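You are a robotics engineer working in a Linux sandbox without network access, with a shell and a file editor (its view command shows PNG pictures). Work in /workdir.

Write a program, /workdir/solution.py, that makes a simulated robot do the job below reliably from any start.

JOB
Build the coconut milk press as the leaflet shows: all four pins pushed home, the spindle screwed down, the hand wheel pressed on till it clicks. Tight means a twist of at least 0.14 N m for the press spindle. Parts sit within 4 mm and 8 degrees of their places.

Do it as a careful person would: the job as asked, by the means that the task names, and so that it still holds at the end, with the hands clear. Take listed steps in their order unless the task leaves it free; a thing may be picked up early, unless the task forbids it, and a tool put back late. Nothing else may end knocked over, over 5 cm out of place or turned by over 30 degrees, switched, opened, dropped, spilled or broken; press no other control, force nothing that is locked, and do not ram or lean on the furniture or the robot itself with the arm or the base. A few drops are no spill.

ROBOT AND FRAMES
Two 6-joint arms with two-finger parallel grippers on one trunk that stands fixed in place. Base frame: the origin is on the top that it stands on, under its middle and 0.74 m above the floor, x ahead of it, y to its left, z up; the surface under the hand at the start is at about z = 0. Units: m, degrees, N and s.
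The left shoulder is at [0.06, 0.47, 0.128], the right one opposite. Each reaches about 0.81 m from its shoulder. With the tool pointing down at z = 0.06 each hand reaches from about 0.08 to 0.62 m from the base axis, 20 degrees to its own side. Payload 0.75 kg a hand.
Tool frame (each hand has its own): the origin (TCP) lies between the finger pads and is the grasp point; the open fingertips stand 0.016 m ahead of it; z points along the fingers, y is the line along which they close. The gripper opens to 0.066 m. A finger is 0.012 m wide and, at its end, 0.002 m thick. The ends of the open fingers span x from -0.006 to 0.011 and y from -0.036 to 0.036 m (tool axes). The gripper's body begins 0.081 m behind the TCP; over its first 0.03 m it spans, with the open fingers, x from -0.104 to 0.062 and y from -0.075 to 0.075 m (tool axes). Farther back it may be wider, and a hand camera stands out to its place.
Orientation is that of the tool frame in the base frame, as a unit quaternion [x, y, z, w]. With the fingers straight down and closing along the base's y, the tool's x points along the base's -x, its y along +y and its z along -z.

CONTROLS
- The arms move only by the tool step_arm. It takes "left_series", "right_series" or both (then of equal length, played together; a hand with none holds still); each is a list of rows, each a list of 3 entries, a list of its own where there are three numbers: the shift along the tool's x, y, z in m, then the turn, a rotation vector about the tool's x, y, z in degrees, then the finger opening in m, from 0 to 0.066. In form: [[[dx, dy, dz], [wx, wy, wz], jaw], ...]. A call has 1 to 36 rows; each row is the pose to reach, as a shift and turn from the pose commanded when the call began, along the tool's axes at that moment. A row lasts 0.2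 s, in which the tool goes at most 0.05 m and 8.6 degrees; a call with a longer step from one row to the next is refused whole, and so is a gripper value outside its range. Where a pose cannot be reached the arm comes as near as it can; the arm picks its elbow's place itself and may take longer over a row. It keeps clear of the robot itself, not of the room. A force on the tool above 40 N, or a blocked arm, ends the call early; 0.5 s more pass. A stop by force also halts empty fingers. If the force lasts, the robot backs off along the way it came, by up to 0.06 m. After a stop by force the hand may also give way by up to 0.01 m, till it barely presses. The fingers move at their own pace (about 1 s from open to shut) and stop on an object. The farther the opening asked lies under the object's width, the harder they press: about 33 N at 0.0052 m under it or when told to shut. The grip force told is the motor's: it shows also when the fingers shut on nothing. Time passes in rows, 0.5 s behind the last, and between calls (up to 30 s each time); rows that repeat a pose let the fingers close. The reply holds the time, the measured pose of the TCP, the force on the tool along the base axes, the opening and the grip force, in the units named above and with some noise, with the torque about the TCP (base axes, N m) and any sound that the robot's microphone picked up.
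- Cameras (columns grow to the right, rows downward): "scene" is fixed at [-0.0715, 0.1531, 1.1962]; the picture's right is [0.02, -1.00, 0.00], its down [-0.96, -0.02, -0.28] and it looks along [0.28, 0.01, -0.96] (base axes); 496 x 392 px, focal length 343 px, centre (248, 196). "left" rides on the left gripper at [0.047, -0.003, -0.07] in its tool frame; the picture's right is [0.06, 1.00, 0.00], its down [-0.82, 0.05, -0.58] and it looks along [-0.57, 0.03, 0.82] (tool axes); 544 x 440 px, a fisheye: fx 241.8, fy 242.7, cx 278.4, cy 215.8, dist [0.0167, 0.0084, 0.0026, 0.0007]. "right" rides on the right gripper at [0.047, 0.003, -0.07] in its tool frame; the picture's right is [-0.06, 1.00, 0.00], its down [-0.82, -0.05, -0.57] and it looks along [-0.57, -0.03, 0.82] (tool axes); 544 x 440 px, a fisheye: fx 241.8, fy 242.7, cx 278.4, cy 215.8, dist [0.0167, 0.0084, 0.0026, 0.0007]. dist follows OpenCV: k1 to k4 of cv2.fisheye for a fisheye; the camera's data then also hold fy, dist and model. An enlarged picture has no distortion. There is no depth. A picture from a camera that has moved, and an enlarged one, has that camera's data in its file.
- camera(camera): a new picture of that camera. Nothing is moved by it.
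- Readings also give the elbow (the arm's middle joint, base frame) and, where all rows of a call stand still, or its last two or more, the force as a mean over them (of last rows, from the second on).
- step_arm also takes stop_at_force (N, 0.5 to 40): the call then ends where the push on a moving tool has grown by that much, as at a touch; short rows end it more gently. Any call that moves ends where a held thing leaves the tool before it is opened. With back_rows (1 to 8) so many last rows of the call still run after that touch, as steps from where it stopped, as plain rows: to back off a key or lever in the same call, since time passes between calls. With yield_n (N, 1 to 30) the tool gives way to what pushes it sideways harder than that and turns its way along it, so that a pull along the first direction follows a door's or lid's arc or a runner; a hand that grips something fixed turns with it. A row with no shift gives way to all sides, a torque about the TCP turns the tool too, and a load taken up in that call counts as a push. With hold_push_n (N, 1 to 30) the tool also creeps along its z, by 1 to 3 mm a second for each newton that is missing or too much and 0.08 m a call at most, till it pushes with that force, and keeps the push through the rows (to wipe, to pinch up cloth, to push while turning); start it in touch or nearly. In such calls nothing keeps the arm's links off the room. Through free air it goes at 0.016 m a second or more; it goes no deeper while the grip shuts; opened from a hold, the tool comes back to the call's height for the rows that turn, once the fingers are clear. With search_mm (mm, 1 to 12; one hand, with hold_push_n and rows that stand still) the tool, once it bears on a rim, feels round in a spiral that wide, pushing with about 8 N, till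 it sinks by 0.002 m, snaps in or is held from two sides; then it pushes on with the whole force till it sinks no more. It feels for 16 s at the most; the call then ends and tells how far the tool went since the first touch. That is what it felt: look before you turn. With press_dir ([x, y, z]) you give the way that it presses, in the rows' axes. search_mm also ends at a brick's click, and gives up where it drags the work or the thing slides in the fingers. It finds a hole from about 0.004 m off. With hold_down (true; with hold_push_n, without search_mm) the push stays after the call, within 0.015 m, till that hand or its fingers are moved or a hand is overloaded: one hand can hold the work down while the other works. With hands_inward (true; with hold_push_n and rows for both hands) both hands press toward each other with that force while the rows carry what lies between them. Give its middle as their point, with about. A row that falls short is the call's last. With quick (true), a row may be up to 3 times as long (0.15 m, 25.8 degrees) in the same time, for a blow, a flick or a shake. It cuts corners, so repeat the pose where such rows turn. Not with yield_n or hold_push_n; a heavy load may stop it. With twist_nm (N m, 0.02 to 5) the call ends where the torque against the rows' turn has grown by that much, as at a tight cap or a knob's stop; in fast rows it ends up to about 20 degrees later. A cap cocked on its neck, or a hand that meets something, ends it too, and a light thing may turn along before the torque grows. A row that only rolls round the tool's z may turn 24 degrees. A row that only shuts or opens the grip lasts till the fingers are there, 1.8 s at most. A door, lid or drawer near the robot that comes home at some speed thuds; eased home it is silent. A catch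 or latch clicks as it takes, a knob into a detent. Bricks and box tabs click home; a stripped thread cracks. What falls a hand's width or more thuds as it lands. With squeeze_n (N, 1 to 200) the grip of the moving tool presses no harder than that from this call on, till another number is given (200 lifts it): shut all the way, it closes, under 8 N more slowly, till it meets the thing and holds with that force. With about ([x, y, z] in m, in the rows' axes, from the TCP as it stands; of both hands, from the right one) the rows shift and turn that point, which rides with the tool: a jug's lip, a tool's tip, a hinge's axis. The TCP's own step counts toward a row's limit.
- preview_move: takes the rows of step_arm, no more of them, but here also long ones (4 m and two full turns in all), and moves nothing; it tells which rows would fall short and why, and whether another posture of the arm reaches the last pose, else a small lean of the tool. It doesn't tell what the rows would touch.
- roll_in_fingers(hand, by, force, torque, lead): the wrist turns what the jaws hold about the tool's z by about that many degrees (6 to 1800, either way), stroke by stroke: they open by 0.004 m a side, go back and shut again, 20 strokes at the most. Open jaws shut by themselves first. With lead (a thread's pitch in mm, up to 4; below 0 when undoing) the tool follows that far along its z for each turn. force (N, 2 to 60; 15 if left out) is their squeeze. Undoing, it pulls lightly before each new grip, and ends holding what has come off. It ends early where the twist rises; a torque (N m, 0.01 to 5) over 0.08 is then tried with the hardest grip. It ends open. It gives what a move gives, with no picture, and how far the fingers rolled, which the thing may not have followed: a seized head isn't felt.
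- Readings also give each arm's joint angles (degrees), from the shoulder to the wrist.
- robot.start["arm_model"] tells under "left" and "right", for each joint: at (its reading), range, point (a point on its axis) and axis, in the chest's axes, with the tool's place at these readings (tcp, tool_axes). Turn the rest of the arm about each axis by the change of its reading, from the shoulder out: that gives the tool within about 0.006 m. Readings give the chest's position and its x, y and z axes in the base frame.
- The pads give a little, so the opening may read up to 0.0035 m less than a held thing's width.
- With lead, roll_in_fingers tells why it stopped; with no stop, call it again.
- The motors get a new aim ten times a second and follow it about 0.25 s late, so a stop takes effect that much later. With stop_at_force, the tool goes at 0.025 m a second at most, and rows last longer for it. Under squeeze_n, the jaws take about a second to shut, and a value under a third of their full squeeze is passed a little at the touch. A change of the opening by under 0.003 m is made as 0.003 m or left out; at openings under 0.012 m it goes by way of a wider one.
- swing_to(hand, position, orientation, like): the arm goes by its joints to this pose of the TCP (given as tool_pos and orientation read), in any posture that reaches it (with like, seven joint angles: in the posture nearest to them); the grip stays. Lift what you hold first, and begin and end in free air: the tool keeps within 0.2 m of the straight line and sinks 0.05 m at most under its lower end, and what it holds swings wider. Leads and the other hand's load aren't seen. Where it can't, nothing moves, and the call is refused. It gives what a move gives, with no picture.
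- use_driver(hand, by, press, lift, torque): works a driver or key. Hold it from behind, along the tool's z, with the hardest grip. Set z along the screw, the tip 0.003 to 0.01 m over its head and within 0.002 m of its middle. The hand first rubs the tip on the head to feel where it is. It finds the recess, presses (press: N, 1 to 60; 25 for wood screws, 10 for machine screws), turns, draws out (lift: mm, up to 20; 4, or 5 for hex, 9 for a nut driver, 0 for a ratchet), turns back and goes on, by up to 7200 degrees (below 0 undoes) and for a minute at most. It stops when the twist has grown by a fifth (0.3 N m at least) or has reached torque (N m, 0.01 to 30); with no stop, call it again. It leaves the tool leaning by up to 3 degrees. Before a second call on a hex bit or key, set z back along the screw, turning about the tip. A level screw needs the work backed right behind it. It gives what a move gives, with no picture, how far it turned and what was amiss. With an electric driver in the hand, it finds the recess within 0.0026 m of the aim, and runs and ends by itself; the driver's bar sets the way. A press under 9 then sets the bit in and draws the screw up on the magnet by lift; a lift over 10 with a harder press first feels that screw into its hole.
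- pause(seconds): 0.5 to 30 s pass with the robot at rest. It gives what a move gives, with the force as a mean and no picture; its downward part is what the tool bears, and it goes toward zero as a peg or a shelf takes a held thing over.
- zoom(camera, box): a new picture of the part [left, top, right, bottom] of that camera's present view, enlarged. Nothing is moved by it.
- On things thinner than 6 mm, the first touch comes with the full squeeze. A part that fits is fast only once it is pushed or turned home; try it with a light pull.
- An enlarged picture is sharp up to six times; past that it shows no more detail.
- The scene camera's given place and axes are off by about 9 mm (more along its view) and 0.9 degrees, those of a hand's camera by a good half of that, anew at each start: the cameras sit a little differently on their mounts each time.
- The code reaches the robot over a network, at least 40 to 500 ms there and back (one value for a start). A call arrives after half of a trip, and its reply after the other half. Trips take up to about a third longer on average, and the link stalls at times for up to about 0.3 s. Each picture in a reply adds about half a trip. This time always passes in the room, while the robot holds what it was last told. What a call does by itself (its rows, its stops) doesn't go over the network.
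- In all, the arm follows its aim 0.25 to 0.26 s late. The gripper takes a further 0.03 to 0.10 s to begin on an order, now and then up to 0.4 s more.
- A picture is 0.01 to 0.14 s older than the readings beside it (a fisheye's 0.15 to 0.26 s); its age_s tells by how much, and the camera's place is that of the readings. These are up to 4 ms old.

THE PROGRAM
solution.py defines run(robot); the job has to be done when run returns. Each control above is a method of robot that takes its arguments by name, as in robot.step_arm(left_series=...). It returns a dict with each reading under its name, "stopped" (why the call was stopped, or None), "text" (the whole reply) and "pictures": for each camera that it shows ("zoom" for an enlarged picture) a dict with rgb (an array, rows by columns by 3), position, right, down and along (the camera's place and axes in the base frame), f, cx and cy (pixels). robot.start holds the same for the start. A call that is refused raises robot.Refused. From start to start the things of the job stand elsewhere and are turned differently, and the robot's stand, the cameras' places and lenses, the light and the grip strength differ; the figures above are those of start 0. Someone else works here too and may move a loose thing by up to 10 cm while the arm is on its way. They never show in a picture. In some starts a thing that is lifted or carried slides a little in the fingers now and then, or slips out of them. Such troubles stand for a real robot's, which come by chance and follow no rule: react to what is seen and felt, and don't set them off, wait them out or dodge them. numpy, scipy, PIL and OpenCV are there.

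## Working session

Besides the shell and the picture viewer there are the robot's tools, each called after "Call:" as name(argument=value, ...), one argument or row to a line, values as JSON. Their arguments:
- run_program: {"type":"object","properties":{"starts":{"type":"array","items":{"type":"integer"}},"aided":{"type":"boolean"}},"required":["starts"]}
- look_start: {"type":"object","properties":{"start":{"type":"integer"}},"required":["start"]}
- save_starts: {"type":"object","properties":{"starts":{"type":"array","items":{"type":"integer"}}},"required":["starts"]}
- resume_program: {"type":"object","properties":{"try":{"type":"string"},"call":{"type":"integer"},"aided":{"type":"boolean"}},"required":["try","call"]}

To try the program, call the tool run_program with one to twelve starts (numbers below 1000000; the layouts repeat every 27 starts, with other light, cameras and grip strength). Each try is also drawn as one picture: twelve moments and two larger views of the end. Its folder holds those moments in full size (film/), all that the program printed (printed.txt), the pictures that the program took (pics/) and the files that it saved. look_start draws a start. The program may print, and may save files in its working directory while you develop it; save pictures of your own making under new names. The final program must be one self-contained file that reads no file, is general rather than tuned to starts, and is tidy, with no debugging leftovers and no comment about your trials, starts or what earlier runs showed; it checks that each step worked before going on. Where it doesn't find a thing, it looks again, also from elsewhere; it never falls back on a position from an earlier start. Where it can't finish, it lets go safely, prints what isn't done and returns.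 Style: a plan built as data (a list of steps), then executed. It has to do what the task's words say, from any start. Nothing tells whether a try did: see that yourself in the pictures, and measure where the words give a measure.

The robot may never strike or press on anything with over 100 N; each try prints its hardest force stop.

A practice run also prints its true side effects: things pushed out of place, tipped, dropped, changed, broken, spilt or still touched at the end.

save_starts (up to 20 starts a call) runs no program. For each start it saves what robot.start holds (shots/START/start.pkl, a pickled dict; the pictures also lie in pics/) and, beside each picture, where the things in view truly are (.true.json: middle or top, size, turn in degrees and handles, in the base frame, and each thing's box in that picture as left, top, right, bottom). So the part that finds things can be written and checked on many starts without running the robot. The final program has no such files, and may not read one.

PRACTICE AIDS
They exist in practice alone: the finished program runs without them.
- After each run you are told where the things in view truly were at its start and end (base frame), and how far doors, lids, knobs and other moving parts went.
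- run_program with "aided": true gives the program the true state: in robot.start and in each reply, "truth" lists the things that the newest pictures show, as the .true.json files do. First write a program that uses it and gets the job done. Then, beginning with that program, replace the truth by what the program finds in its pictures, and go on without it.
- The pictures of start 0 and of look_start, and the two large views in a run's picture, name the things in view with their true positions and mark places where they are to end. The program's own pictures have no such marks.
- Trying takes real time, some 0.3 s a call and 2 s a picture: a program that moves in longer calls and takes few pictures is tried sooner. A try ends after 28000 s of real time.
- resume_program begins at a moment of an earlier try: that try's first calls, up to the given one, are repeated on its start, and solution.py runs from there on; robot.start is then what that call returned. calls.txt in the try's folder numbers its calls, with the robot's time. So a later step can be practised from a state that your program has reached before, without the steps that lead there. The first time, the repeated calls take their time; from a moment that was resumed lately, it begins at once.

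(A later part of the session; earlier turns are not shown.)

```bash
cd /workdir && cat src/j_bench.py src/k_scout.py
```

```text
# ---------------------------------------------------------------- the bench and what is on it

MATCH_NOISE = doubt(0.15, 0.05)
FIXED_DOUBT = doubt(np.array([20, 20, 0.3]), np.array([0.03, 0.03, 2]))
UNSURVEYED = np.where(SQUARES[..., 0] > 0.52, TALLEST, 0.19)


class Bench:
    """Knows where the things and the arms are, looks at them, and moves the arms between them."""

    def __init__(self, robot):
        self.belief = Belief()
        for hand in SIDE:
            self.belief.doubt_arm(hand)
        self.link = Link(robot, self.belief)
        self.arms = {hand: Arm(self.link, hand) for hand in SIDE}
        self.eyes = Eyes(self.link)
        self.things, self.imagined, self.clutter = {}, {}, Clutter(UNSURVEYED)

    def pose(self, name):
        return self.imagined[name] if name in self.imagined else self.belief.pose(name)

    @contextlib.contextmanager
    def imagining(self, poses):
        """Lets things stand elsewhere for a while, to plan ahead."""
        self.imagined = poses
        try:
            yield
        finally:
            self.imagined = {}

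    def note(self, name, kind, pose, cov):
        self.things[name] = kind
        self.belief.put(name, pose, cov)

    def forget(self, name):
        self.things.pop(name, None)

    def held(self, hand):
        return [name for name in self.things if self.belief.parent[name] == hand]

    def corners(self, name):
        return carry(self.pose(name), self.things[name].shape.corners)

    def bodies(self, but=()):
        return [(kind.shape, self.pose(name)) for name, kind in self.things.items() if name not in but]

    def arm_bodies(self, hand, width):
        frames = self.pose((hand, 'mount')) @ chain(hand, self.belief.wrist(hand)[0])
        return [(jaws(width), self.pose(hand)), (PALM, frames[6]), (FOREARM, frames[2]), (UPPER_ARM, frames[1])]

    def robot_bodies(self, view):
        bodies = [(TRUNK, np.eye(4))] + [(FOOT, foot(hand)) for hand in SIDE]
        for hand in SIDE:
            bodies += self.arm_bodies(hand, view.widths[hand])[:1 if hand == view.camera else 4]
        return bodies

    def obstacles(self, hand, but=(), other_arm=True):
        bodies = self.bodies(list(but) + self.held(hand)) + [(TRUNK_BERTH, np.eye(4))]
        if other_arm:
            bodies += self.arm_bodies(OTHER[hand], OPEN)
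        bodies += [(FOOT_BERTH, foot(either)) for either in SIDE]
        mount, errors = self.pose((hand, 'mount')), self.belief.value[hand, 'offset']
        return Obstacles(bodies, self.clutter, mount=mount, errors=errors)

    def balls(self, hand):
        """The hand and what it holds."""
        held = [np.c_[carry(self.belief.value[name], self.things[name].skin[:, :3]), self.things[name].skin[:, 3]]
                for name in self.held(hand)]
        return np.vstack([hand_balls(max(self.arms[hand].jaw, self.arms[hand].width))] + held)

    # ---- looking

    def observe(self, view, name, jolt=None):
        """Matches a thing in a picture, takes that in and tells its quality, 0 for no match.

        `jolt` is the covariance of a move that the thing may have made.
        """
        camera = view.camera, 'camera'
        if name in SIDE:
            shape, others, hidden, least = jaws(view.widths[name]), [], ROBOT, 0.5
        else:
            shape, least = self.things[name].shape, self.things[name].least
            others, hidden = self.bodies([name]) + self.robot_bodies(view), FINGER
        prior = self.belief.spread(name, camera) + MATCH_NOISE
        found, jolted = match(view, self.pose(camera), shape, self.pose(name), prior, others, hidden), False
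        if jolt is not None:
            other = match(view, self.pose(camera), shape, self.pose(name), prior + jolt, others, hidden)
            if other.quality > found.quality + 0.04 or found.surprise > 4.5:
                found, jolted = other, True
        good = found.quality >= least and found.surprise < 6.5
        seen(self, view, name, shape, others, hidden, found, good, jolted)  # dev
        if good:
            self.belief.loosen(name, jolt if jolted else 0)
            self.belief.take(name, camera, found, MATCH_NOISE)
        return found.quality * good

    def picture(self, camera, name, margin=0.006):
        spread = self.belief.spread(name, (camera, 'camera'))
        return self.eyes.look(camera, self.corners(name), margin + 2.5 * np.sqrt(np.trace(spread[:3, :3])))

    def inspect(self, camera, name, jolt=None):
        view = self.picture(camera, name, 0.006 if jolt is None else 0.01)
        return 0.0 if view is None else self.observe(view, name, jolt)

    def pursue(self, camera, name, poses, jolt, least):
        """Looks for a thing round each of these poses; takes in the best match if it has at least this quality."""
        shape = self.things[name].shape
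        view = self.eyes.look(camera, carry_all(poses, shape.corners).reshape(-1, 3), 0.006)
        if view is None:
            return 0.0
        others = self.bodies([name]) + self.robot_bodies(view)
        found = max((match(view, self.eyes.pose(camera), shape, pose, jolt + MATCH_NOISE, others) for pose in poses),
                    key=lambda found: found.quality)
        log('PURSUE', name, 'q%.2f' % found.quality, six(inv(self.pose(name)) @ found.pose))  # dev
        if found.quality < least:
            return 0.0
        self.belief.value[name] = inv(self.pose(self.belief.parent[name])) @ found.pose
        self.belief.loosen(name, jolt / 10)
        return self.observe(view, name)

    def shown(self, name, eye, others):
        """Points on the thing, and which of them no other body hides from the eye."""
        points = carry(self.pose(name), self.things[name].skin[:, :3])
        return points, render(eye, unit(points - eye), others)[0] > np.linalg.norm(points - eye, axis=1) - 2 * MM

    def in_view(self, view, name):
        """How much of the thing a picture should show."""
        camera = self.eyes.pose(view.camera)
        points, free = self.shown(name, camera[:3, 3], self.bodies([name]) + self.robot_bodies(view))
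        return (free & view.holds(view.project(carry(inv(camera), points)))).mean()

    # ---- going about

    def go(self, hand, goal):
        """Takes the arm to a posture by a way that keeps clear of everything."""
        arm = self.arms[hand]
        arm.regain()
        if leeway(goal) < -5:
            raise Trouble('the %s arm cannot reach that far' % hand)
        for margin in (0.022, 0.012):
            way = find_way(hand, arm.q, goal, self.obstacles(hand), self.balls(hand), margin)
            if way is not None:
                log('go', hand, len(way), goal.round(), margin)  # dev
                return arm.travel(way)
        raise Trouble('the %s arm finds no clear way' % hand)

    def spread(self, hand, tool, jaw):
        """The empty hand's opening at a pose: wide, which frees its camera's view, where there is room; else `jaw`."""
        q, obstacles = self.arms[hand].solve(tool), self.obstacles(hand, other_arm=False)
        roomy = leeway(q) > -5 and obstacles.arm_room(hand, q[None], hand_balls(OPEN))[0] > 4 * MM
        return OPEN if roomy else jaw

    def park(self, hand, yaw=90):
        """Holds the hand high beside the work, turned outward by `yaw`."""
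        q = posture(hand, foot(hand) @ turn(EZ, -yaw * SIDE[hand]) @ shift(0.24, 0, 0.33) @ DOWN)
        if np.abs(self.arms[hand].q - q).max() > 6:
            self.go(hand, q)

    def visit(self, name):
        """Takes a hand to where its camera has a fresh, open view of the thing; tells which."""
        options = []
        for hand, arm in self.arms.items():
            postures, cost = self.viewpoints(hand, self.corners(name).mean(0), 0.17, 0.3)
            for i in np.argsort(cost)[:40]:
                eye = (tool_at(hand, postures[i]) @ self.belief.value[hand, 'camera'])[:3, 3]
                stale = np.exp(-norm(eye - self.eyes.pose(hand)[:3, 3]) / 0.08)
                options.append((0.5 * cost[i] - 6 * self.shown(name, eye, self.bodies([name]))[1].mean() + 3 * stale
                                + 2 * joint_length(hand, arm.q, postures[i]), hand, postures[i]))
        if not options:
            raise Trouble('no hand can look at the %s' % name)
        _, hand, q = min(options, key=lambda option: option[0])
        self.park(OTHER[hand])
        self.go(hand, q)
        return hand

    def viewpoints(self, hand, point, nearest, farthest, count=1500):
        """Postures with room round them from which the hand's camera sees the point clear of the fingers."""
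        yaw = heading(point - shoulder(hand))
        turns = (hinge(True, yaw + DICE.uniform(-60, 60, count)) @ hinge(False, -DICE.uniform(-15, 60, count)) @ DOWN
                 @ hinge(True, DICE.normal(0, 70, count)))
        cameras = turns @ self.belief.value[hand, 'camera']
        sight = unit(cameras[:, :3, 2] - DICE.uniform(0.25, 0.5, (count, 1)) * cameras[:, :3, 1])
        turns[:, :3, 3] = point - DICE.uniform(nearest, farthest, (count, 1)) * sight - cameras[:, :3, 3]
        cost = awkwardness(hand, turns, self.obstacles(hand, other_arm=False), self.balls(hand), 0.025)
        keep = np.isfinite(cost) & (sight[:, 2] < -0.5)
        return self.arms[hand].solve(turns[keep]), cost[keep]

    # ---- learning the arms' and cameras' errors

    def calibrate(self):
        """Each hand looks at its fingers and, from several postures, at the base."""
        views = [(self.picture('scene', 'base'), 'base')]
        self.observe(*views[0])
        for hand in SIDE:
            tips = carry(self.pose(hand), [(0, y, z) for y in (-0.045, 0.045) for z in (-0.015, 0.02)])
            views.append((self.eyes.look(hand, tips, 0.01), hand))
            self.observe(*views[-1])
            postures, cost = self.viewpoints(hand, carry(self.pose('base'), BASE.middle), 0.27, 0.42)
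            postures = postures[np.argsort(cost)[:max(len(cost) * 2 // 3, 12)]]
            used, good = [], 0
            while good < 6:
                if len(used) >= min(len(postures), 12):
                    raise Trouble('the %s hand does not see the base well' % hand)
                changes = (postures[:, None] - np.array(used + [postures[0]])) * (2, 2, 2, 1, 1, 0.5)
                used.append(postures[np.linalg.norm(changes, axis=2).min(1).argmax()])
                self.go(hand, used[-1])
                view = self.picture(hand, 'base')
                if view is not None and self.observe(view, 'base'):
                    views.append((view, 'base'))
                    good += 1
            self.park(hand)
        for hand in SIDE:
            self.belief.doubt_arm(hand)
        for camera in self.eyes.given:
            self.eyes.doubt_camera(camera)
        base = self.pose('base')
        self.belief.put('base', shift(*base[:2, 3]) @ turn(EZ, heading(base[:3, 0])), FIXED_DOUBT)
        for view, name in views:
            for hand in SIDE:
                self.belief.read(hand, view.readings[hand])
            self.observe(view, name)
        self.link.note(self.link.reply)


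# ---------------------------------------------------------------- keeping track of the things

WORK_AREA = np.vstack([bench_grid(0.03).reshape(-1, 3) + height * EZ for height in (0, 0.12)])
OUTLOOKS = {'left': [(0.22, 0.56, 0), (0.52, 0.56, 0), (0.55, 0.25, 0), (0.17, 0.22, 0)],
            'right': [(0.3, -0.42, 0), (0.42, -0.15, 0), (0.18, -0.05, 0)]}
FIXED = ('base', 'leaflet')


class Scout:
    """Finds the things on the bench, and finds them again when they have moved."""

    def __init__(self, bench):
        self.bench, self.settled, self.mistaken = bench, set(FIXED), []
        self.wanted = [name for kind in KINDS.values() for name in kind.names]
        self.strange = (SQUARES[..., 0] > 0.2) & (np.abs(SQUARES[..., 1] - 0.13) > 0.6)
        self.tops = np.full(SQUARES.shape[:2], TALLEST)

    def missing(self):
        return [name for name in self.wanted if name not in self.bench.things]

    def loose(self):
        return [name for name in self.bench.things if name not in self.settled]

    def finder(self, view):
        bench, camera = self.bench, (view.camera, 'camera')
        return Finder(view, bench.pose(camera), bench.belief.spread(camera), bench.bodies() + bench.robot_bodies(view))

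    # ---- pictures of the whole bench

    def overview(self, yaw=90, detail=1.1 * MM):
        for hand in SIDE:
            self.bench.park(hand, yaw)
        return self.bench.eyes.panorama(WORK_AREA, detail)

    def outlook(self, hand, spot):
        self.bench.park(OTHER[hand])
        postures, cost = self.bench.viewpoints(hand, np.array(spot), 0.34, 0.48)
        if not len(cost):
            return None
        self.bench.go(hand, postures[cost.argmin()])
        return self.bench.eyes.look(hand, np.array([spot]), 0.25)

    def views(self):
        """The scene camera's picture, the hands' pictures, and the scene again with the arms elsewhere."""
        yield self.overview()
        for hand, spots in OUTLOOKS.items():
            yield from filter(None, (self.outlook(hand, spot) for spot in spots))
        yield self.overview(35)
        yield self.overview(125)

    # ---- finding

    def check(self, view):
        """Forgets the loose things that the picture doesn't show where they were."""
        bench = self.bench
        for name in self.loose():
            jolt = bench.things[name].resting_doubt(bench.pose(name), 5, 6)
            due = bench.in_view(view, name) > 0.65
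            if due and not (bench.observe(view, name, jolt) or bench.inspect(view.camera, name, jolt)):
                log('GONE', name)  # dev
                bench.forget(name)

    def candidates(self, finder, kind):
        """Poses that things of this kind may have, the likeliest first."""
        if kind.name == 'pin' and 'rest' in self.bench.things:
            for pose in self.bench.pose('rest') @ PIN_SLOTS:
                if finder.tint(carry(pose, np.outer([7, 10, 13], EZ) * MM) + 4 * MM * EZ, RED) > 0.25:
                    yield pose
        finds = [(merit - 0.2 * self.doubts(kind, pose), pose) for merit, pose in finder.find(kind)]
        yield from (pose for _, pose in sorted(finds, key=lambda find: -find[0]))

    def doubts(self, kind, pose):
        """What speaks against a find: mistakes made there before, and a place far to the side of the base."""
        aside = abs(carry(pose, kind.shape.middle)[1] - self.bench.pose('base')[1, 3])
        return sum(other is kind and kind.alike(pose, wrong) for other, wrong in self.mistaken) + (aside > 0.51)

    def distrust(self, name):
        self.mistaken.append((self.bench.things[name], self.bench.pose(name)))
        self.bench.forget(name)

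    def search(self, finder, kind):
        """Notes those of the kind's missing things that a closer picture confirms."""
        bench, names = self.bench, [name for name in self.missing() if name in kind.names]
        for pose in self.candidates(finder, kind) if names else ():
            known = any(kind.apart(pose, bench.pose(name)) < 0.014 for name in kind.names if name in bench.things)
            if not known and Obstacles(bench.bodies(['rest']), floor=-1.0).room(pose, kind.skin) > -0.005:
                bench.note(names[0], kind, pose, kind.resting_doubt(pose, 4, 3))
                if not bench.inspect(finder.view.camera, names[0]):
                    bench.forget(names[0])
                    continue
                log('FOUND', names[0], six(bench.pose(names[0])))  # dev
                finder.cover(kind.shape, bench.pose(names.pop(0)))
                if not names:
                    return

    def survey(self, least=1):
        """Looks from one place after another, at least so many, till nothing is missing."""
        finders = []
        for view in self.views():
            self.check(view)
            finders.append(self.finder(view))
            for kind in KINDS.values():
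                self.search(finders[-1], kind)
            finders[-1].scaled.clear()
            if len(finders) >= least and not self.missing():
                break
        self.wanted = [name for name in self.wanted if name in self.bench.things or name in PARTS]
        self.chart(finders, least > 1)

    def review(self):
        """Makes sure that the loose things still lie where they did."""
        if self.loose():
            self.check(self.bench.eyes.panorama(np.vstack([self.bench.corners(name) for name in self.loose()])))
        if self.missing():
            self.survey()

    # ---- the unknown things and the wall

    def chart(self, finders, first):
        for finder in finders:
            for body in self.bench.bodies():
                finder.cover(*body)
            strange, tops = finder.clutter()
            self.strange, self.tops = self.strange | (strange & first), np.minimum(self.tops, tops)
        self.strange &= SQUARES[..., 0] > 0.02
        for name in self.bench.things:
            skin = carry(self.bench.pose(name), self.bench.things[name].skin[:, :3])
            self.strange &= cKDTree(skin[:, :2]).query(SQUARES[..., :2])[0] > 0.014
        self.bench.clutter = self.walled(self.strange * self.tops, self.tops)
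        charted(self, finders)  # dev

    def walled(self, heights, tops):
        """The clutter of these heights, with a wall behind the last bare row of the bench."""
        last = max(np.flatnonzero((tops == 0).sum(1) > 10), default=len(tops))
        return Clutter(np.where(np.arange(len(tops))[:, None] > last + 2, 1.0, heights))

    def begin(self):
        """Finds the base, learns the robot's errors from it, and surveys the bench."""
        bench = self.bench
        for yaw in (90, 35, 125):
            finder = self.finder(self.overview(yaw, 2.2 * MM))
            for _, pose in sorted(finder.find(KINDS['base']), key=lambda find: -find[0])[:1]:
                bench.clutter = self.walled(UNSURVEYED, finder.clutter()[1])
                bench.things.clear()
                bench.note('base', KINDS['base'], pose, FIXED_DOUBT)
                bench.calibrate()
                return self.survey(1 + sum(map(len, OUTLOOKS.values())))
        raise Trouble('the base is not to be seen')
```

```bash
cd /workdir && cat src/l_fit.py
```

```text
# ---------------------------------------------------------------- choosing how to move a part

class Seat:
    """A place for a part: `pose` in the frame of `host`; lengths in mm.

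    The hand takes the part `depth` far in along `way`, with `play` to either side and its point `lead` first.
    It lets go `short` of the place, and the rest of the way is pressed or screwed, to within `slack`.
    A `sliding` host can be pushed about, and is centred on the base along with the part.
    As long as the part is in place, so are its host and the kinds of part that it `secures`.
    """

    def __init__(self, host, pose, depth, play, way=-EZ, lead=0.0, short=0.0, slack=3.0, force=4.0,
                 sliding=False, secures=()):
        self.host, self.offset, self.heading, self.force, self.sliding = host, pose, np.array(way), force, sliding
        self.secures = {host, *secures}
        self.depth, self.play, self.lead, self.short, self.slack = np.array([depth, play, lead, short, slack]) * MM

    def way(self, bench):
        return bench.pose(self.host)[:3, :3] @ self.heading

    def home(self, bench):
        return bench.pose(self.host) @ self.offset

    def pose(self, bench):
        return moved(self.home(bench), -self.short * self.way(bench))


class Hop:
    """One move of a part: the hand takes it by `grasp` and leaves it in the seat, turned by `like`."""

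    def __init__(self, name, hand, grasp, seat, like, cost):
        self.name, self.hand, self.grasp, self.seat, self.like, self.cost = name, hand, grasp, seat, like, cost


def cheapest(hops):
    log('hops', [(h.name, h.hand[0], h.seat.host, round(float(h.cost), 1), round(angle(h.grasp[:3, 2], -EZ))) for h in hops if np.isfinite(h.cost)])  # dev
    return min((hop for hop in hops if np.isfinite(hop.cost)), key=lambda hop: hop.cost, default=None)


def standoffs(kind, grasps):
    """How far behind each grasp the hand has to be to be clear of the part."""
    backs = np.array([0.035, 0.05, 0.065, 0.08, 0.1])
    poses = grasps[:, None] @ np.array([shift(z=-back) for back in backs])
    room = Obstacles([(kind.shape, np.eye(4))], floor=-1.0).room(poses, hand_balls(kind.jaw))
    return backs[np.minimum((room < 0.012).sum(1), len(backs) - 1)]


class Planner:
    """Chooses hands, grasps and, where one grasp won't do, a spot on the bench to take a new one."""

    def __init__(self, bench):
        self.bench, self.shunned = bench, []

    def costs(self, hand, tools, obstacles, balls, least=1.5 * MM):
        """The awkwardness of tool poses, more so for those that have given trouble."""
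        cost = awkwardness(hand, tools, obstacles, balls, least)
        for other, tool in self.shunned:
            near = np.linalg.norm(tools[..., :3, 3] - tool[:3, 3], axis=-1) < 0.02
            cost += 2.0 * (other == hand) * near * ((tools[..., :3, :3] * tool[:3, :3]).sum((-1, -2)) > 2.8)
        return cost

    def grasp_costs(self, hand, name, poses, grasps, rise):
        """The cost of each grasp (columns) of the part at each of the poses (rows)."""
        kind = self.bench.things[name]
        obstacles, balls = self.bench.obstacles(hand, [name], False), hand_balls(kind.jaw)
        tools = poses[:, None] @ grasps
        cost = self.costs(hand, tools, obstacles, balls)
        i, j = np.nonzero(np.isfinite(cost))
        if len(i):
            behind = tools[i, j].copy()
            behind[:, :3, 3] -= behind[:, :3, 2] * standoffs(kind, grasps)[j, None]
            for there in (behind, (behind + tools[i, j]) / 2, moved(tools[i, j], rise)):
                cost[i, j] += 0.2 * awkwardness(hand, there, obstacles, balls)
        return cost

    def starts(self, name, out=0.045 * EZ):
        """Each hand's cost of each grasp of the part where it lies."""
        kind, pose = self.bench.things[name], self.bench.pose(name)
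        poses = (pose @ kind.levelling(pose))[None]
        return {hand: self.grasp_costs(hand, name, poses, kind.grasps, out)[0] + kind.strain() for hand in SIDE}

    def ease(self, name, imagined):
        """The cost of the part's best grasp if other things stood at these poses."""
        with self.bench.imagining(imagined):
            return min(map(np.min, self.starts(name).values()))

    def free_spots(self, name, berth=0.015, rest=None):
        """Resting poses of the part on free parts of the bench, with a berth round them if there are such."""
        kind, obstacles = self.bench.things[name], self.bench.obstacles('left', [name], False)
        obstacles.floor = -1.0
        if rest is None:
            rest = min(kind.rests, key=lambda rest: abs(abs(rest[2, 2]) - abs(self.bench.pose(name)[2, 2])))
        yaws = [0] if kind.period(rest) == 1 else range(0, 360, 45)
        poses = np.array([shift(x, y) @ turn(EZ, yaw) @ rest for x in np.arange(0.1, 0.56, 0.03)
                          for y in np.arange(-0.25, 0.6, 0.03) for yaw in yaws])
        room = obstacles.room(poses, kind.skin)
        poses, room = poses[room > 0.015], room[room > 0.015]
        middle = np.abs(poses[:, 1, 3] - (self.bench.pose(name)[1, 3] + 0.1) / 4) + 0.5 * np.abs(poses[:, 0, 3] - 0.25)
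        order = np.argsort(middle + (room < berth) + DICE.uniform(0, 0.15, len(poses)))
        return poses[order[:int(np.clip((room > berth).sum(), 20, 90))]]

    def direct(self, name, seat, starts):
        """Each hand's best hop straight into the seat, and its cost of each grasp there."""
        kind, bench = self.bench.things[name], self.bench
        likes, spin = seat.pose(bench) @ kind.turns, kind.levelling(bench.pose(name))
        ends, hops = {}, []
        for hand in SIDE:
            into = self.grasp_costs(hand, name, likes[:1] if kind.round else likes, kind.grasps,
                                    -seat.way(bench) * (seat.depth + 0.025))
            into = 1.5 * (into[0, np.array(kind.turned)] if kind.round else into)
            total, ends[hand] = starts[hand] + into, into.min(0) + kind.strain()
            like, grasp = np.unravel_index(total.argmin(), total.shape)
            hops.append(Hop(name, hand, spin @ kind.grasps[grasp], seat, kind.turns[like] @ inv(spin), total.min()))
        return hops, ends

    def relayed(self, name, starts, ends, imagined=None):
        """Each hand's best hop to a free spot from which another leads on: now, or when things stand as imagined."""
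        kind, spots = self.bench.things[name], self.free_spots(name, 0.015 if imagined is None else 0.05)
        spin, hops = kind.levelling(self.bench.pose(name)), []
        if not len(spots):
            return []

        def at_spots(hand, costs):
            useful = [i for i in np.argsort(costs)[:120] if np.isfinite(costs[i])] or [0]
            return self.grasp_costs(hand, name, spots, kind.grasps[useful], 0.04 * EZ) + costs[useful], useful

        with self.bench.imagining(imagined or {}):
            onward = np.min([at_spots(hand, ends[hand])[0].min(1) for hand in SIDE], axis=0)
        for hand in SIDE:
            total, useful = at_spots(hand, starts[hand])
            total += onward[:, None] + 3.0
            spot, grasp = np.unravel_index(total.argmin(), total.shape)
            hops.append(Hop(name, hand, spin @ kind.grasps[useful[grasp]], Seat(None, spots[spot], 3, 4), inv(spin),
                            total[spot, grasp]))
        return hops

    def next_hop(self, outs, seat):
        """The first move of the easiest way of one of these parts, each with its way out, into the seat."""
        starts = {name: self.starts(name, out) for name, out in outs.items()}
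        options = {name: self.direct(name, seat, starts[name]) for name in outs}
        hops = [hop for option in options.values() for hop in option[0]]
        if min(hop.cost for hop in hops) > 5.0:
            for name in sorted(outs, key=lambda name: min(map(np.min, starts[name].values())))[:2]:
                hops += self.relayed(name, starts[name], options[name][1])
        return cheapest(hops)

    def rescue(self, jobs, lying):
        """A hop that takes one of the lying parts out of a place where the growing press would hem it in."""
        imagined = {}
        for kind, seat in jobs:
            names = [name for name in kind.names if name in lying and name not in imagined]
            if names and seat.host in self.bench.things:
                name = names[0]
                later = self.ease(name, imagined)
                if later > 5.0 and later > self.ease(name, {}) + 5.0:
                    starts = self.starts(name)
                    with self.bench.imagining(imagined):
                        ends = self.direct(name, seat, starts)[1]
                    hop = cheapest(self.relayed(name, starts, ends, imagined))
                    if hop:
                        log('RESCUE', name, later)  # dev
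                        return hop
                with self.bench.imagining(imagined):
                    imagined[name] = seat.home(self.bench)
        return None

    def clearing(self, names, lying):
        """A hop that moves aside a lying part which keeps the hands from one of these."""
        hard = min(self.ease(name, {}) for name in names)
        eased = [(min(self.ease(name, {other: shift(z=1.0)}) for name in names), other)
                 for other in lying if other not in names]
        for cost, other in sorted(eased):
            kind = self.bench.things[other]
            ends = dict.fromkeys(SIDE, kind.strain())
            hop = cost < hard - 5.0 and cheapest(self.relayed(other, self.starts(other), ends, {}))
            if hop:
                log('CLEARING', other)  # dev
                return hop
        return None

    def way_down(self, name, hand):
        """The hop that leaves a part, as it is held, on a free spot: in a resting pose, or else as it hangs."""
        kind, grasp = self.bench.things[name], inv(self.bench.belief.value[name])
        for rest in (None, lying(kind.shape, frame(self.bench.pose(name)[:3, :3]))):
            spots = self.free_spots(name, 0.05, rest)
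            cost = self.grasp_costs(hand, name, spots, kind.turns @ grasp, 0.04 * EZ)
            if np.isfinite(cost).any():
                spot, like = np.unravel_index(cost.argmin(), cost.shape)
                return Hop(name, hand, grasp, Seat(None, spots[spot], 3, 4), kind.turns[like], cost[spot, like])
        raise Trouble('there is no spot to put the %s down' % name)


# ---------------------------------------------------------------- taking a part and putting it in its place

SEARCH = [((0, 0), 0), ((0, 0), 1), ((0, 0), 0.5), ((0.8, 0), 0.5), ((-0.4, 0.7), 0.5), ((-0.4, -0.7), 0.5),
          ((-1.2, 0), 0), ((0.6, 1), 0), ((0.6, -1), 0)]


def own_doubt(kind, millimetres, degrees):
    """A doubt in the part's own axes that leaves a round part's turn about its axis alone."""
    return doubt(millimetres, np.array([degrees, degrees, 0.01 if kind.round else degrees]))


class Fitter:
    """Brings parts into their seats, checks them there, and clears up after trouble."""

    def __init__(self, robot):
        self.bench = Bench(robot)
        self.belief, self.scout, self.planner = self.bench.belief, Scout(self.bench), Planner(self.bench)
        self.left_in, self.filled = {}, {}
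        self.retreats, self.venture, self.shaken = {}, None, False

    # ---- taking

    def way_out(self, name):
        """The shift that frees a part from where it lies."""
        seat = self.left_in.get(name)
        if seat is None or self.offset(name, seat)[0] > 0.02:
            return 0.045 * EZ
        return -seat.way(self.bench) * max(seat.depth + seat.short - self.offset(name, seat)[1] + 0.02, 0.02)

    def sight(self, hop, millimetres):
        """Looks at the part from the hand; tells where to grip it, or forgets it if it isn't there."""
        bench, name, kind = self.bench, hop.name, self.bench.things[hop.name]
        jolt = kind.resting_doubt(bench.pose(name), millimetres, millimetres)
        quality = bench.inspect(hop.hand, name, jolt) or bench.inspect(hop.hand, name, 4 * jolt)
        if quality < 0.55 and kind.lookalike is not None:
            poses = (bench.pose(name) @ kind.lookalike)[None]
            if bench.pursue(hop.hand, name, poses, jolt + doubt(1.5, 0.3), max(quality, kind.least) + 0.08):
                raise Trouble('the %s is turned otherwise than it seemed' % name)
        if not quality:
            self.scout.distrust(name)
            raise Trouble('the %s is not where it was' % name)
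        return self.reachable(hop, bench.pose(name) @ hop.grasp)

    def reachable(self, hop, tool):
        bench = self.bench
        obstacles, balls = bench.obstacles(hop.hand, [hop.name], False), hand_balls(bench.things[hop.name].jaw)
        q = bench.arms[hop.hand].solve(tool)
        if leeway(q) < -5 or obstacles.arm_room(hop.hand, q[None], balls)[0] < -2.5 * MM:
            raise Trouble('the hand has no room with the %s as it is now' % hop.name)
        return tool

    def pick(self, hop):
        bench, name, hand = self.bench, hop.name, hop.hand
        arm, kind, out = bench.arms[hand], bench.things[name], self.way_out(name)
        back = shift(z=-standoffs(kind, hop.grasp[None])[0])
        grasp = bench.pose(name) @ hop.grasp
        self.venture = hand, grasp
        bench.park(OTHER[hand])
        arm.jaw = bench.spread(hand, grasp @ back, kind.jaw)
        bench.go(hand, arm.solve(grasp @ back))
        grasp = self.sight(hop, 8)
        arm.jaw, self.retreats[hand] = kind.jaw, (grasp @ back, kind.jaw)
        arm.line(grasp @ back)
        arm.line(grasp @ shift(z=-0.024))
        grasp = self.sight(hop, 3)
        arm.settle(grasp @ shift(z=-0.022), PAD, 1.0 * MM, 3)
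        arm.line(grasp, 0.008)
        arm.settle(grasp, PAD, 0.8 * MM, 3)
        log('at grasp', six(inv(grasp) @ arm.pose))  # dev
        arm.grip(0.0)
        log('gripped', arm.width, bench.link.reply[hand + '_grasp_force'])  # dev
        if not self.grips(name, hand):
            self.belief.loosen(name, kind.resting_doubt(bench.pose(name), 5, 5))
            raise Trouble('the hand missed the %s' % name)
        self.belief.hang(name, hand)
        self.left_in.pop(name, None)
        self.retreats[hand] = moved(arm.pose, out), kind.jaw
        arm.line(moved(arm.pose, out), 0.01)
        del self.retreats[hand]
        self.check_hold(hop, 1.2, 2.5)
        log('in hand', six(hop.grasp @ self.belief.value[name]), arm.width)  # dev

    def grips(self, name, hand):
        kind = self.bench.things[name]
        return max(0.3 * kind.narrowest, kind.narrowest - 0.006) < self.bench.arms[hand].width < kind.widest + 0.006

    def slide(self, name, millimetres, degrees):
        """The covariance of a held part's shift between the pads and its turn about them."""
        link = adjoint(inv(self.belief.value[name]) @ frame(None, PAD))
        link[5] *= not self.bench.things[name].round
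        return link @ doubt(millimetres * np.array([1, 0.6, 1]), degrees) @ link.T

    def look_in_hand(self, name, hand, millimetres, degrees):
        """Follows the part as it shifts, sinks or swings in the fingers; tells whether it was seen."""
        bench, least = self.bench, self.bench.things[name].least
        self.belief.loosen(name, self.slide(name, millimetres, degrees))
        if not self.grips(name, hand):
            raise Trouble('the %s is not in the hand' % name)
        quality = bench.inspect(hand, name, self.slide(name, 4, 5))
        if quality < least + 0.15:
            pose, pads = bench.pose(name), bench.pose(hand) @ frame(None, PAD)
            poses = [moved(pose, -depth * MM * EZ) for depth in (0, 15, 30, 45)]
            poses += [pads @ turn(EY, swung) @ inv(pads) @ pose for swung in (-40, -20, 20, 40)]
            quality += bench.pursue(hand, name, np.array(poses), self.slide(name, 7, 10), max(least, quality) + 0.06)
        return quality > 0

    def check_hold(self, hop, millimetres, degrees):
        """Makes sure that the part is still held about as it was taken."""
        if not self.look_in_hand(hop.name, hop.hand, millimetres, degrees):
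            raise Trouble('the %s is not to be seen in the hand' % hop.name)
        off = self.belief.value[hop.name] @ hop.grasp
        if norm(carry(off, PAD) - PAD) > 0.015 or gap(off, np.eye(4))[1] > 18:
            raise Trouble('the %s has slid in the fingers' % hop.name)

    # ---- putting

    def seated_tool(self, hop):
        """The tool's pose when the part, as it is held now, is in its seat."""
        kind, held = self.bench.things[hop.name], self.belief.value[hop.name]
        goal = hop.seat.pose(self.bench) @ hop.like
        if kind.round:
            goal = kind.nearest(goal, goal @ hop.grasp @ held)
        return goal @ inv(held)

    def lead(self, hop):
        """The point of the part that enters first, in the tool frame."""
        return carry(self.belief.value[hop.name], inv(hop.like)[:3] @ np.r_[0, 0, hop.seat.lead, 1])

    def depth_left(self, hop):
        lead = self.lead(hop)
        off = carry(self.seated_tool(hop), lead) - carry(self.bench.pose(hop.hand), lead)
        log('     off', -off / MM, self.bench.link.reply[hop.hand + '_wrist_force'])  # dev
        return off @ hop.seat.way(self.bench)

    def line_up(self, hop, millimetres, degrees):
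        self.check_hold(hop, millimetres, degrees)
        self.bench.inspect(hop.hand, hop.seat.host)
        self.reachable(hop, self.seated_tool(hop))

    def enter(self, hop, aside):
        """Lines the part up before the seat's mouth and feels it in; tells whether it went in."""
        arm, seat, way = self.bench.arms[hop.hand], hop.seat, hop.seat.way(self.bench)
        arm.line(moved(self.seated_tool(hop), -way * (seat.depth + 0.007)), 0.008)
        self.line_up(hop, 0.2, 0.3)
        mouth, lead = moved(self.seated_tool(hop), aside - way * seat.depth), self.lead(hop)
        arm.settle(moved(mouth, -way * 0.002), lead, max(0.3 * seat.play, 0.45 * MM))
        log('hover', aside / MM), self.depth_left(hop)  # dev
        for _ in range(4):
            arm.nudge(moved(mouth, way * min(0.004, seat.depth)), lead)
            if self.depth_left(hop) < seat.depth - min(0.003, seat.depth - 0.002):
                self.look_in_hand(hop.name, hop.hand, 0.3, 1.0)
                return self.depth_left(hop) < seat.depth - min(0.0025, seat.depth - 0.002)
        return False

    def lower(self, hop):
        """Takes the part the rest of the way; tells whether it got there."""
        arm, seat, way = self.bench.arms[hop.hand], hop.seat, hop.seat.way(self.bench)
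        left, stuck = self.depth_left(hop), 0
        while left > MM and stuck < (4 if left > 0.002 else 1):
            step = min(0.012, left + 0.001)
            goal = moved(self.seated_tool(hop), -way * (left - step))
            if stuck > 1:
                arm.stir(moved(goal, -way * step), way, 0.6 * stuck * MM, seat.force)
            else:
                arm.line(goal, 0.004, push(way, stuck * seat.force / 2))
            before, left = left, self.depth_left(hop)
            stuck = stuck + 1 if before - left < 0.3 * step else 0
        return left < 0.0025

    def misjudged(self, hop):
        """The shift that makes up for an error along the line of sight, told by where the part met the seat."""
        self.line_up(hop, 0.2, 0.3)
        way, early = hop.seat.way(self.bench), self.depth_left(hop) - hop.seat.depth
        sight = unit(carry(self.bench.pose(hop.hand), self.lead(hop)) - self.bench.eyes.pose(hop.hand)[:3, 3])
        return 0.8 * (way - sight / max(sight @ way, 0.4)) * np.clip(early, -2.5 * MM, 2 * MM)

    def off_centre(self, name):
        return (self.bench.pose(name) - self.bench.pose('base'))[:3, 3] * (1, 1, 0)

    def centre(self, hop):
        """Slides the held part, and with it its host, to the base's axis."""
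        arm, host = self.bench.arms[hop.hand], hop.seat.host
        for _ in range(2):
            self.look_in_hand(hop.name, hop.hand, 0.3, 0.5)
            self.bench.inspect(hop.hand, 'base')
            log('off centre', self.off_centre(hop.name) / MM)  # dev
            if norm(self.off_centre(hop.name)) < 1.3 * MM:
                break
            self.belief.loosen(host, own_doubt(self.bench.things[host], np.array([2, 2, 0.1]), 0.2))
            arm.nudge(moved(arm.pose, -self.off_centre(hop.name)), self.lead(hop))

    def let_go(self, name, hand):
        arm, kind = self.bench.arms[hand], self.bench.things[name]
        arm.relax()
        self.retreats[hand] = arm.pose @ shift(z=-standoffs(kind, inv(self.belief.value[name])[None])[0]), kind.jaw
        self.belief.hang(name, None)
        self.belief.loosen(name, own_doubt(kind, 1.0, 1.5))
        if name not in self.left_in:
            pose = kind.fallen(self.bench.pose(name))
            self.belief.put(name, pose, kind.resting_doubt(pose, 3, 3))
        arm.grip(kind.jaw)
        arm.line(self.retreats.pop(hand)[0], 0.012)
        arm.grip(self.bench.spread(hand, arm.pose, kind.jaw))

    def insert(self, hop):
        """Feels for the seat round the place where it is seen, and takes the part in."""
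        seat = hop.seat
        self.line_up(hop, 0.3, 0.5)
        across, bias = np.linalg.svd(seat.way(self.bench)[None])[2][1:], np.zeros(3)
        for aside, share in SEARCH:
            if not self.enter(hop, seat.play * np.array(aside) @ across + share * bias):
                bias = self.misjudged(hop)
            elif self.lower(hop):
                self.left_in[hop.name] = seat
                return self.centre(hop) if seat.sliding else None
        raise Trouble('the %s does not go in' % hop.name)

    def put(self, hop):
        bench, hand, seat = self.bench, hop.hand, hop.seat
        self.venture = hand, self.reachable(hop, self.seated_tool(hop))
        before = moved(self.seated_tool(hop), -seat.way(bench) * (seat.depth + 0.025))
        bench.go(hand, bench.arms[hand].solve(before))
        self.retreats[hand] = before, bench.things[hop.name].jaw
        if seat.host:
            self.insert(hop)
        else:
            self.left_in.pop(hop.name, None)
            self.look_in_hand(hop.name, hand, 0.3, 0.5)
            self.lower(hop)
        self.let_go(hop.name, hand)

    # ---- checking

    def offset(self, name, seat):
        """How far the part lies beside its place and short of it, and by how many degrees it is turned."""
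        kind, pose, way = self.bench.things[name], self.bench.pose(name), seat.way(self.bench)
        home = kind.nearest(seat.home(self.bench), pose)
        off = carry(home, kind.shape.middle) - carry(pose, kind.shape.middle)
        log('   offset', name, -off / MM, '%.1f deg' % gap(home, pose)[1])  # dev
        return norm(off - (off @ way) * way), off @ way, gap(home, pose)[1]

    def within(self, name, seat, short, leniency=1.0):
        """Tells whether the part is believed to be in its seat, at most `short` of its place."""
        aside, left, degrees = self.offset(name, seat)
        leniency *= 2 if left > 0.01 or seat.lead else 1
        return aside < 3.3 * MM * leniency and -3 * MM * leniency < left < short and degrees < 6 * leniency

    def sits(self, name, seat, hand, short, jolt):
        """Tells whether the part is seen in its seat; it gets a second and a third look."""
        bench, sightings = self.bench, 0
        for look in range(3):
            hand = bench.visit(name) if look or hand is None else hand
            if seat.host:
                bench.inspect(hand, seat.host)
            if bench.inspect(hand, name, jolt):
                if self.within(name, seat, short):
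                    return True
                sightings += 1
                if sightings == 2:
                    break
        if not sightings:
            bench.forget(name)
        return False

    def choose(self, jobs):
        """The next hop for the first of these jobs, each a kind and its seat."""
        (kind, seat), loose = jobs[0], self.scout.loose()
        names = [name for name in kind.names if name in loose]
        names = [name for name in names if self.left_in.get(name) is seat] or names
        if not names:
            raise Trouble('the %s is not to be found' % kind.name)
        lying = [name for name in loose if name in PARTS and name not in self.left_in]
        outs = {name: self.way_out(name) for name in names}
        hop = self.planner.rescue(jobs, lying) or self.planner.next_hop(outs, seat)
        if hop is None or hop.cost > 18.0:
            hop = self.planner.clearing(names, lying) or hop
        if hop is None:
            for name in names:
                self.scout.distrust(name)
            raise Trouble('no grasp brings the %s to its place' % kind.name)
        return hop

    def fit(self, jobs):
        """Brings the first job's part into its seat, and checks it there."""
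        for _ in range(6):
            self.scout.review()
            hop = self.choose(jobs)
            self.pick(hop)
            self.put(hop)
            if hop.seat.host:
                return self.accept(hop.name, hop.seat, hop.hand)
            self.bench.inspect(hop.hand, hop.name, own_doubt(self.bench.things[hop.name], 3, 5))
        raise Trouble('the %s gets no nearer to its place' % jobs[0][0].name)

    def accept(self, name, seat, hand):
        kind = self.bench.things[name]
        if not self.sits(name, seat, hand, seat.short + 3 * MM, own_doubt(kind, 3, 5)):
            raise Trouble('the %s does not sit in its place' % name)
        if seat.sliding and norm(self.off_centre(name)) > 3.3 * MM:
            raise Trouble('the %s stands off the middle' % name)
        pose = self.bench.pose(name)
        self.belief.relabel(name, min(kind.turns, key=lambda like: gap(pose @ like, seat.home(self.bench))[1]))
        self.filled[seat] = name
        self.scout.settled.add(name)

    # ---- after trouble

    def recover(self):
        """Leaves both hands empty and in free air."""
        bench = self.bench
        self.planner.shunned += [self.venture] if self.venture else []
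        self.venture = None
        for hand, arm in bench.arms.items():
            if (hand in self.retreats or bench.held(hand)) and 'base' in bench.things:
                self.shaken |= norm((arm.pose - bench.pose('base'))[:2, 3]) < 0.17
            for name in bench.held(hand):
                if not self.grips(name, hand):
                    bench.forget(name)
            if hand in self.retreats:
                pose, jaw = self.retreats.pop(hand)
                if not bench.held(hand):
                    arm.grip(jaw)
                arm.line(pose, 0.008)
            for name in bench.held(hand):
                seen = self.look_in_hand(name, hand, 2, 3)
                if seen and carry(bench.pose(name), bench.things[name].skin[:, :3])[:, 2].min() < 4 * MM:
                    self.let_go(name, hand)
                else:
                    self.put(self.planner.way_down(name, hand))
```

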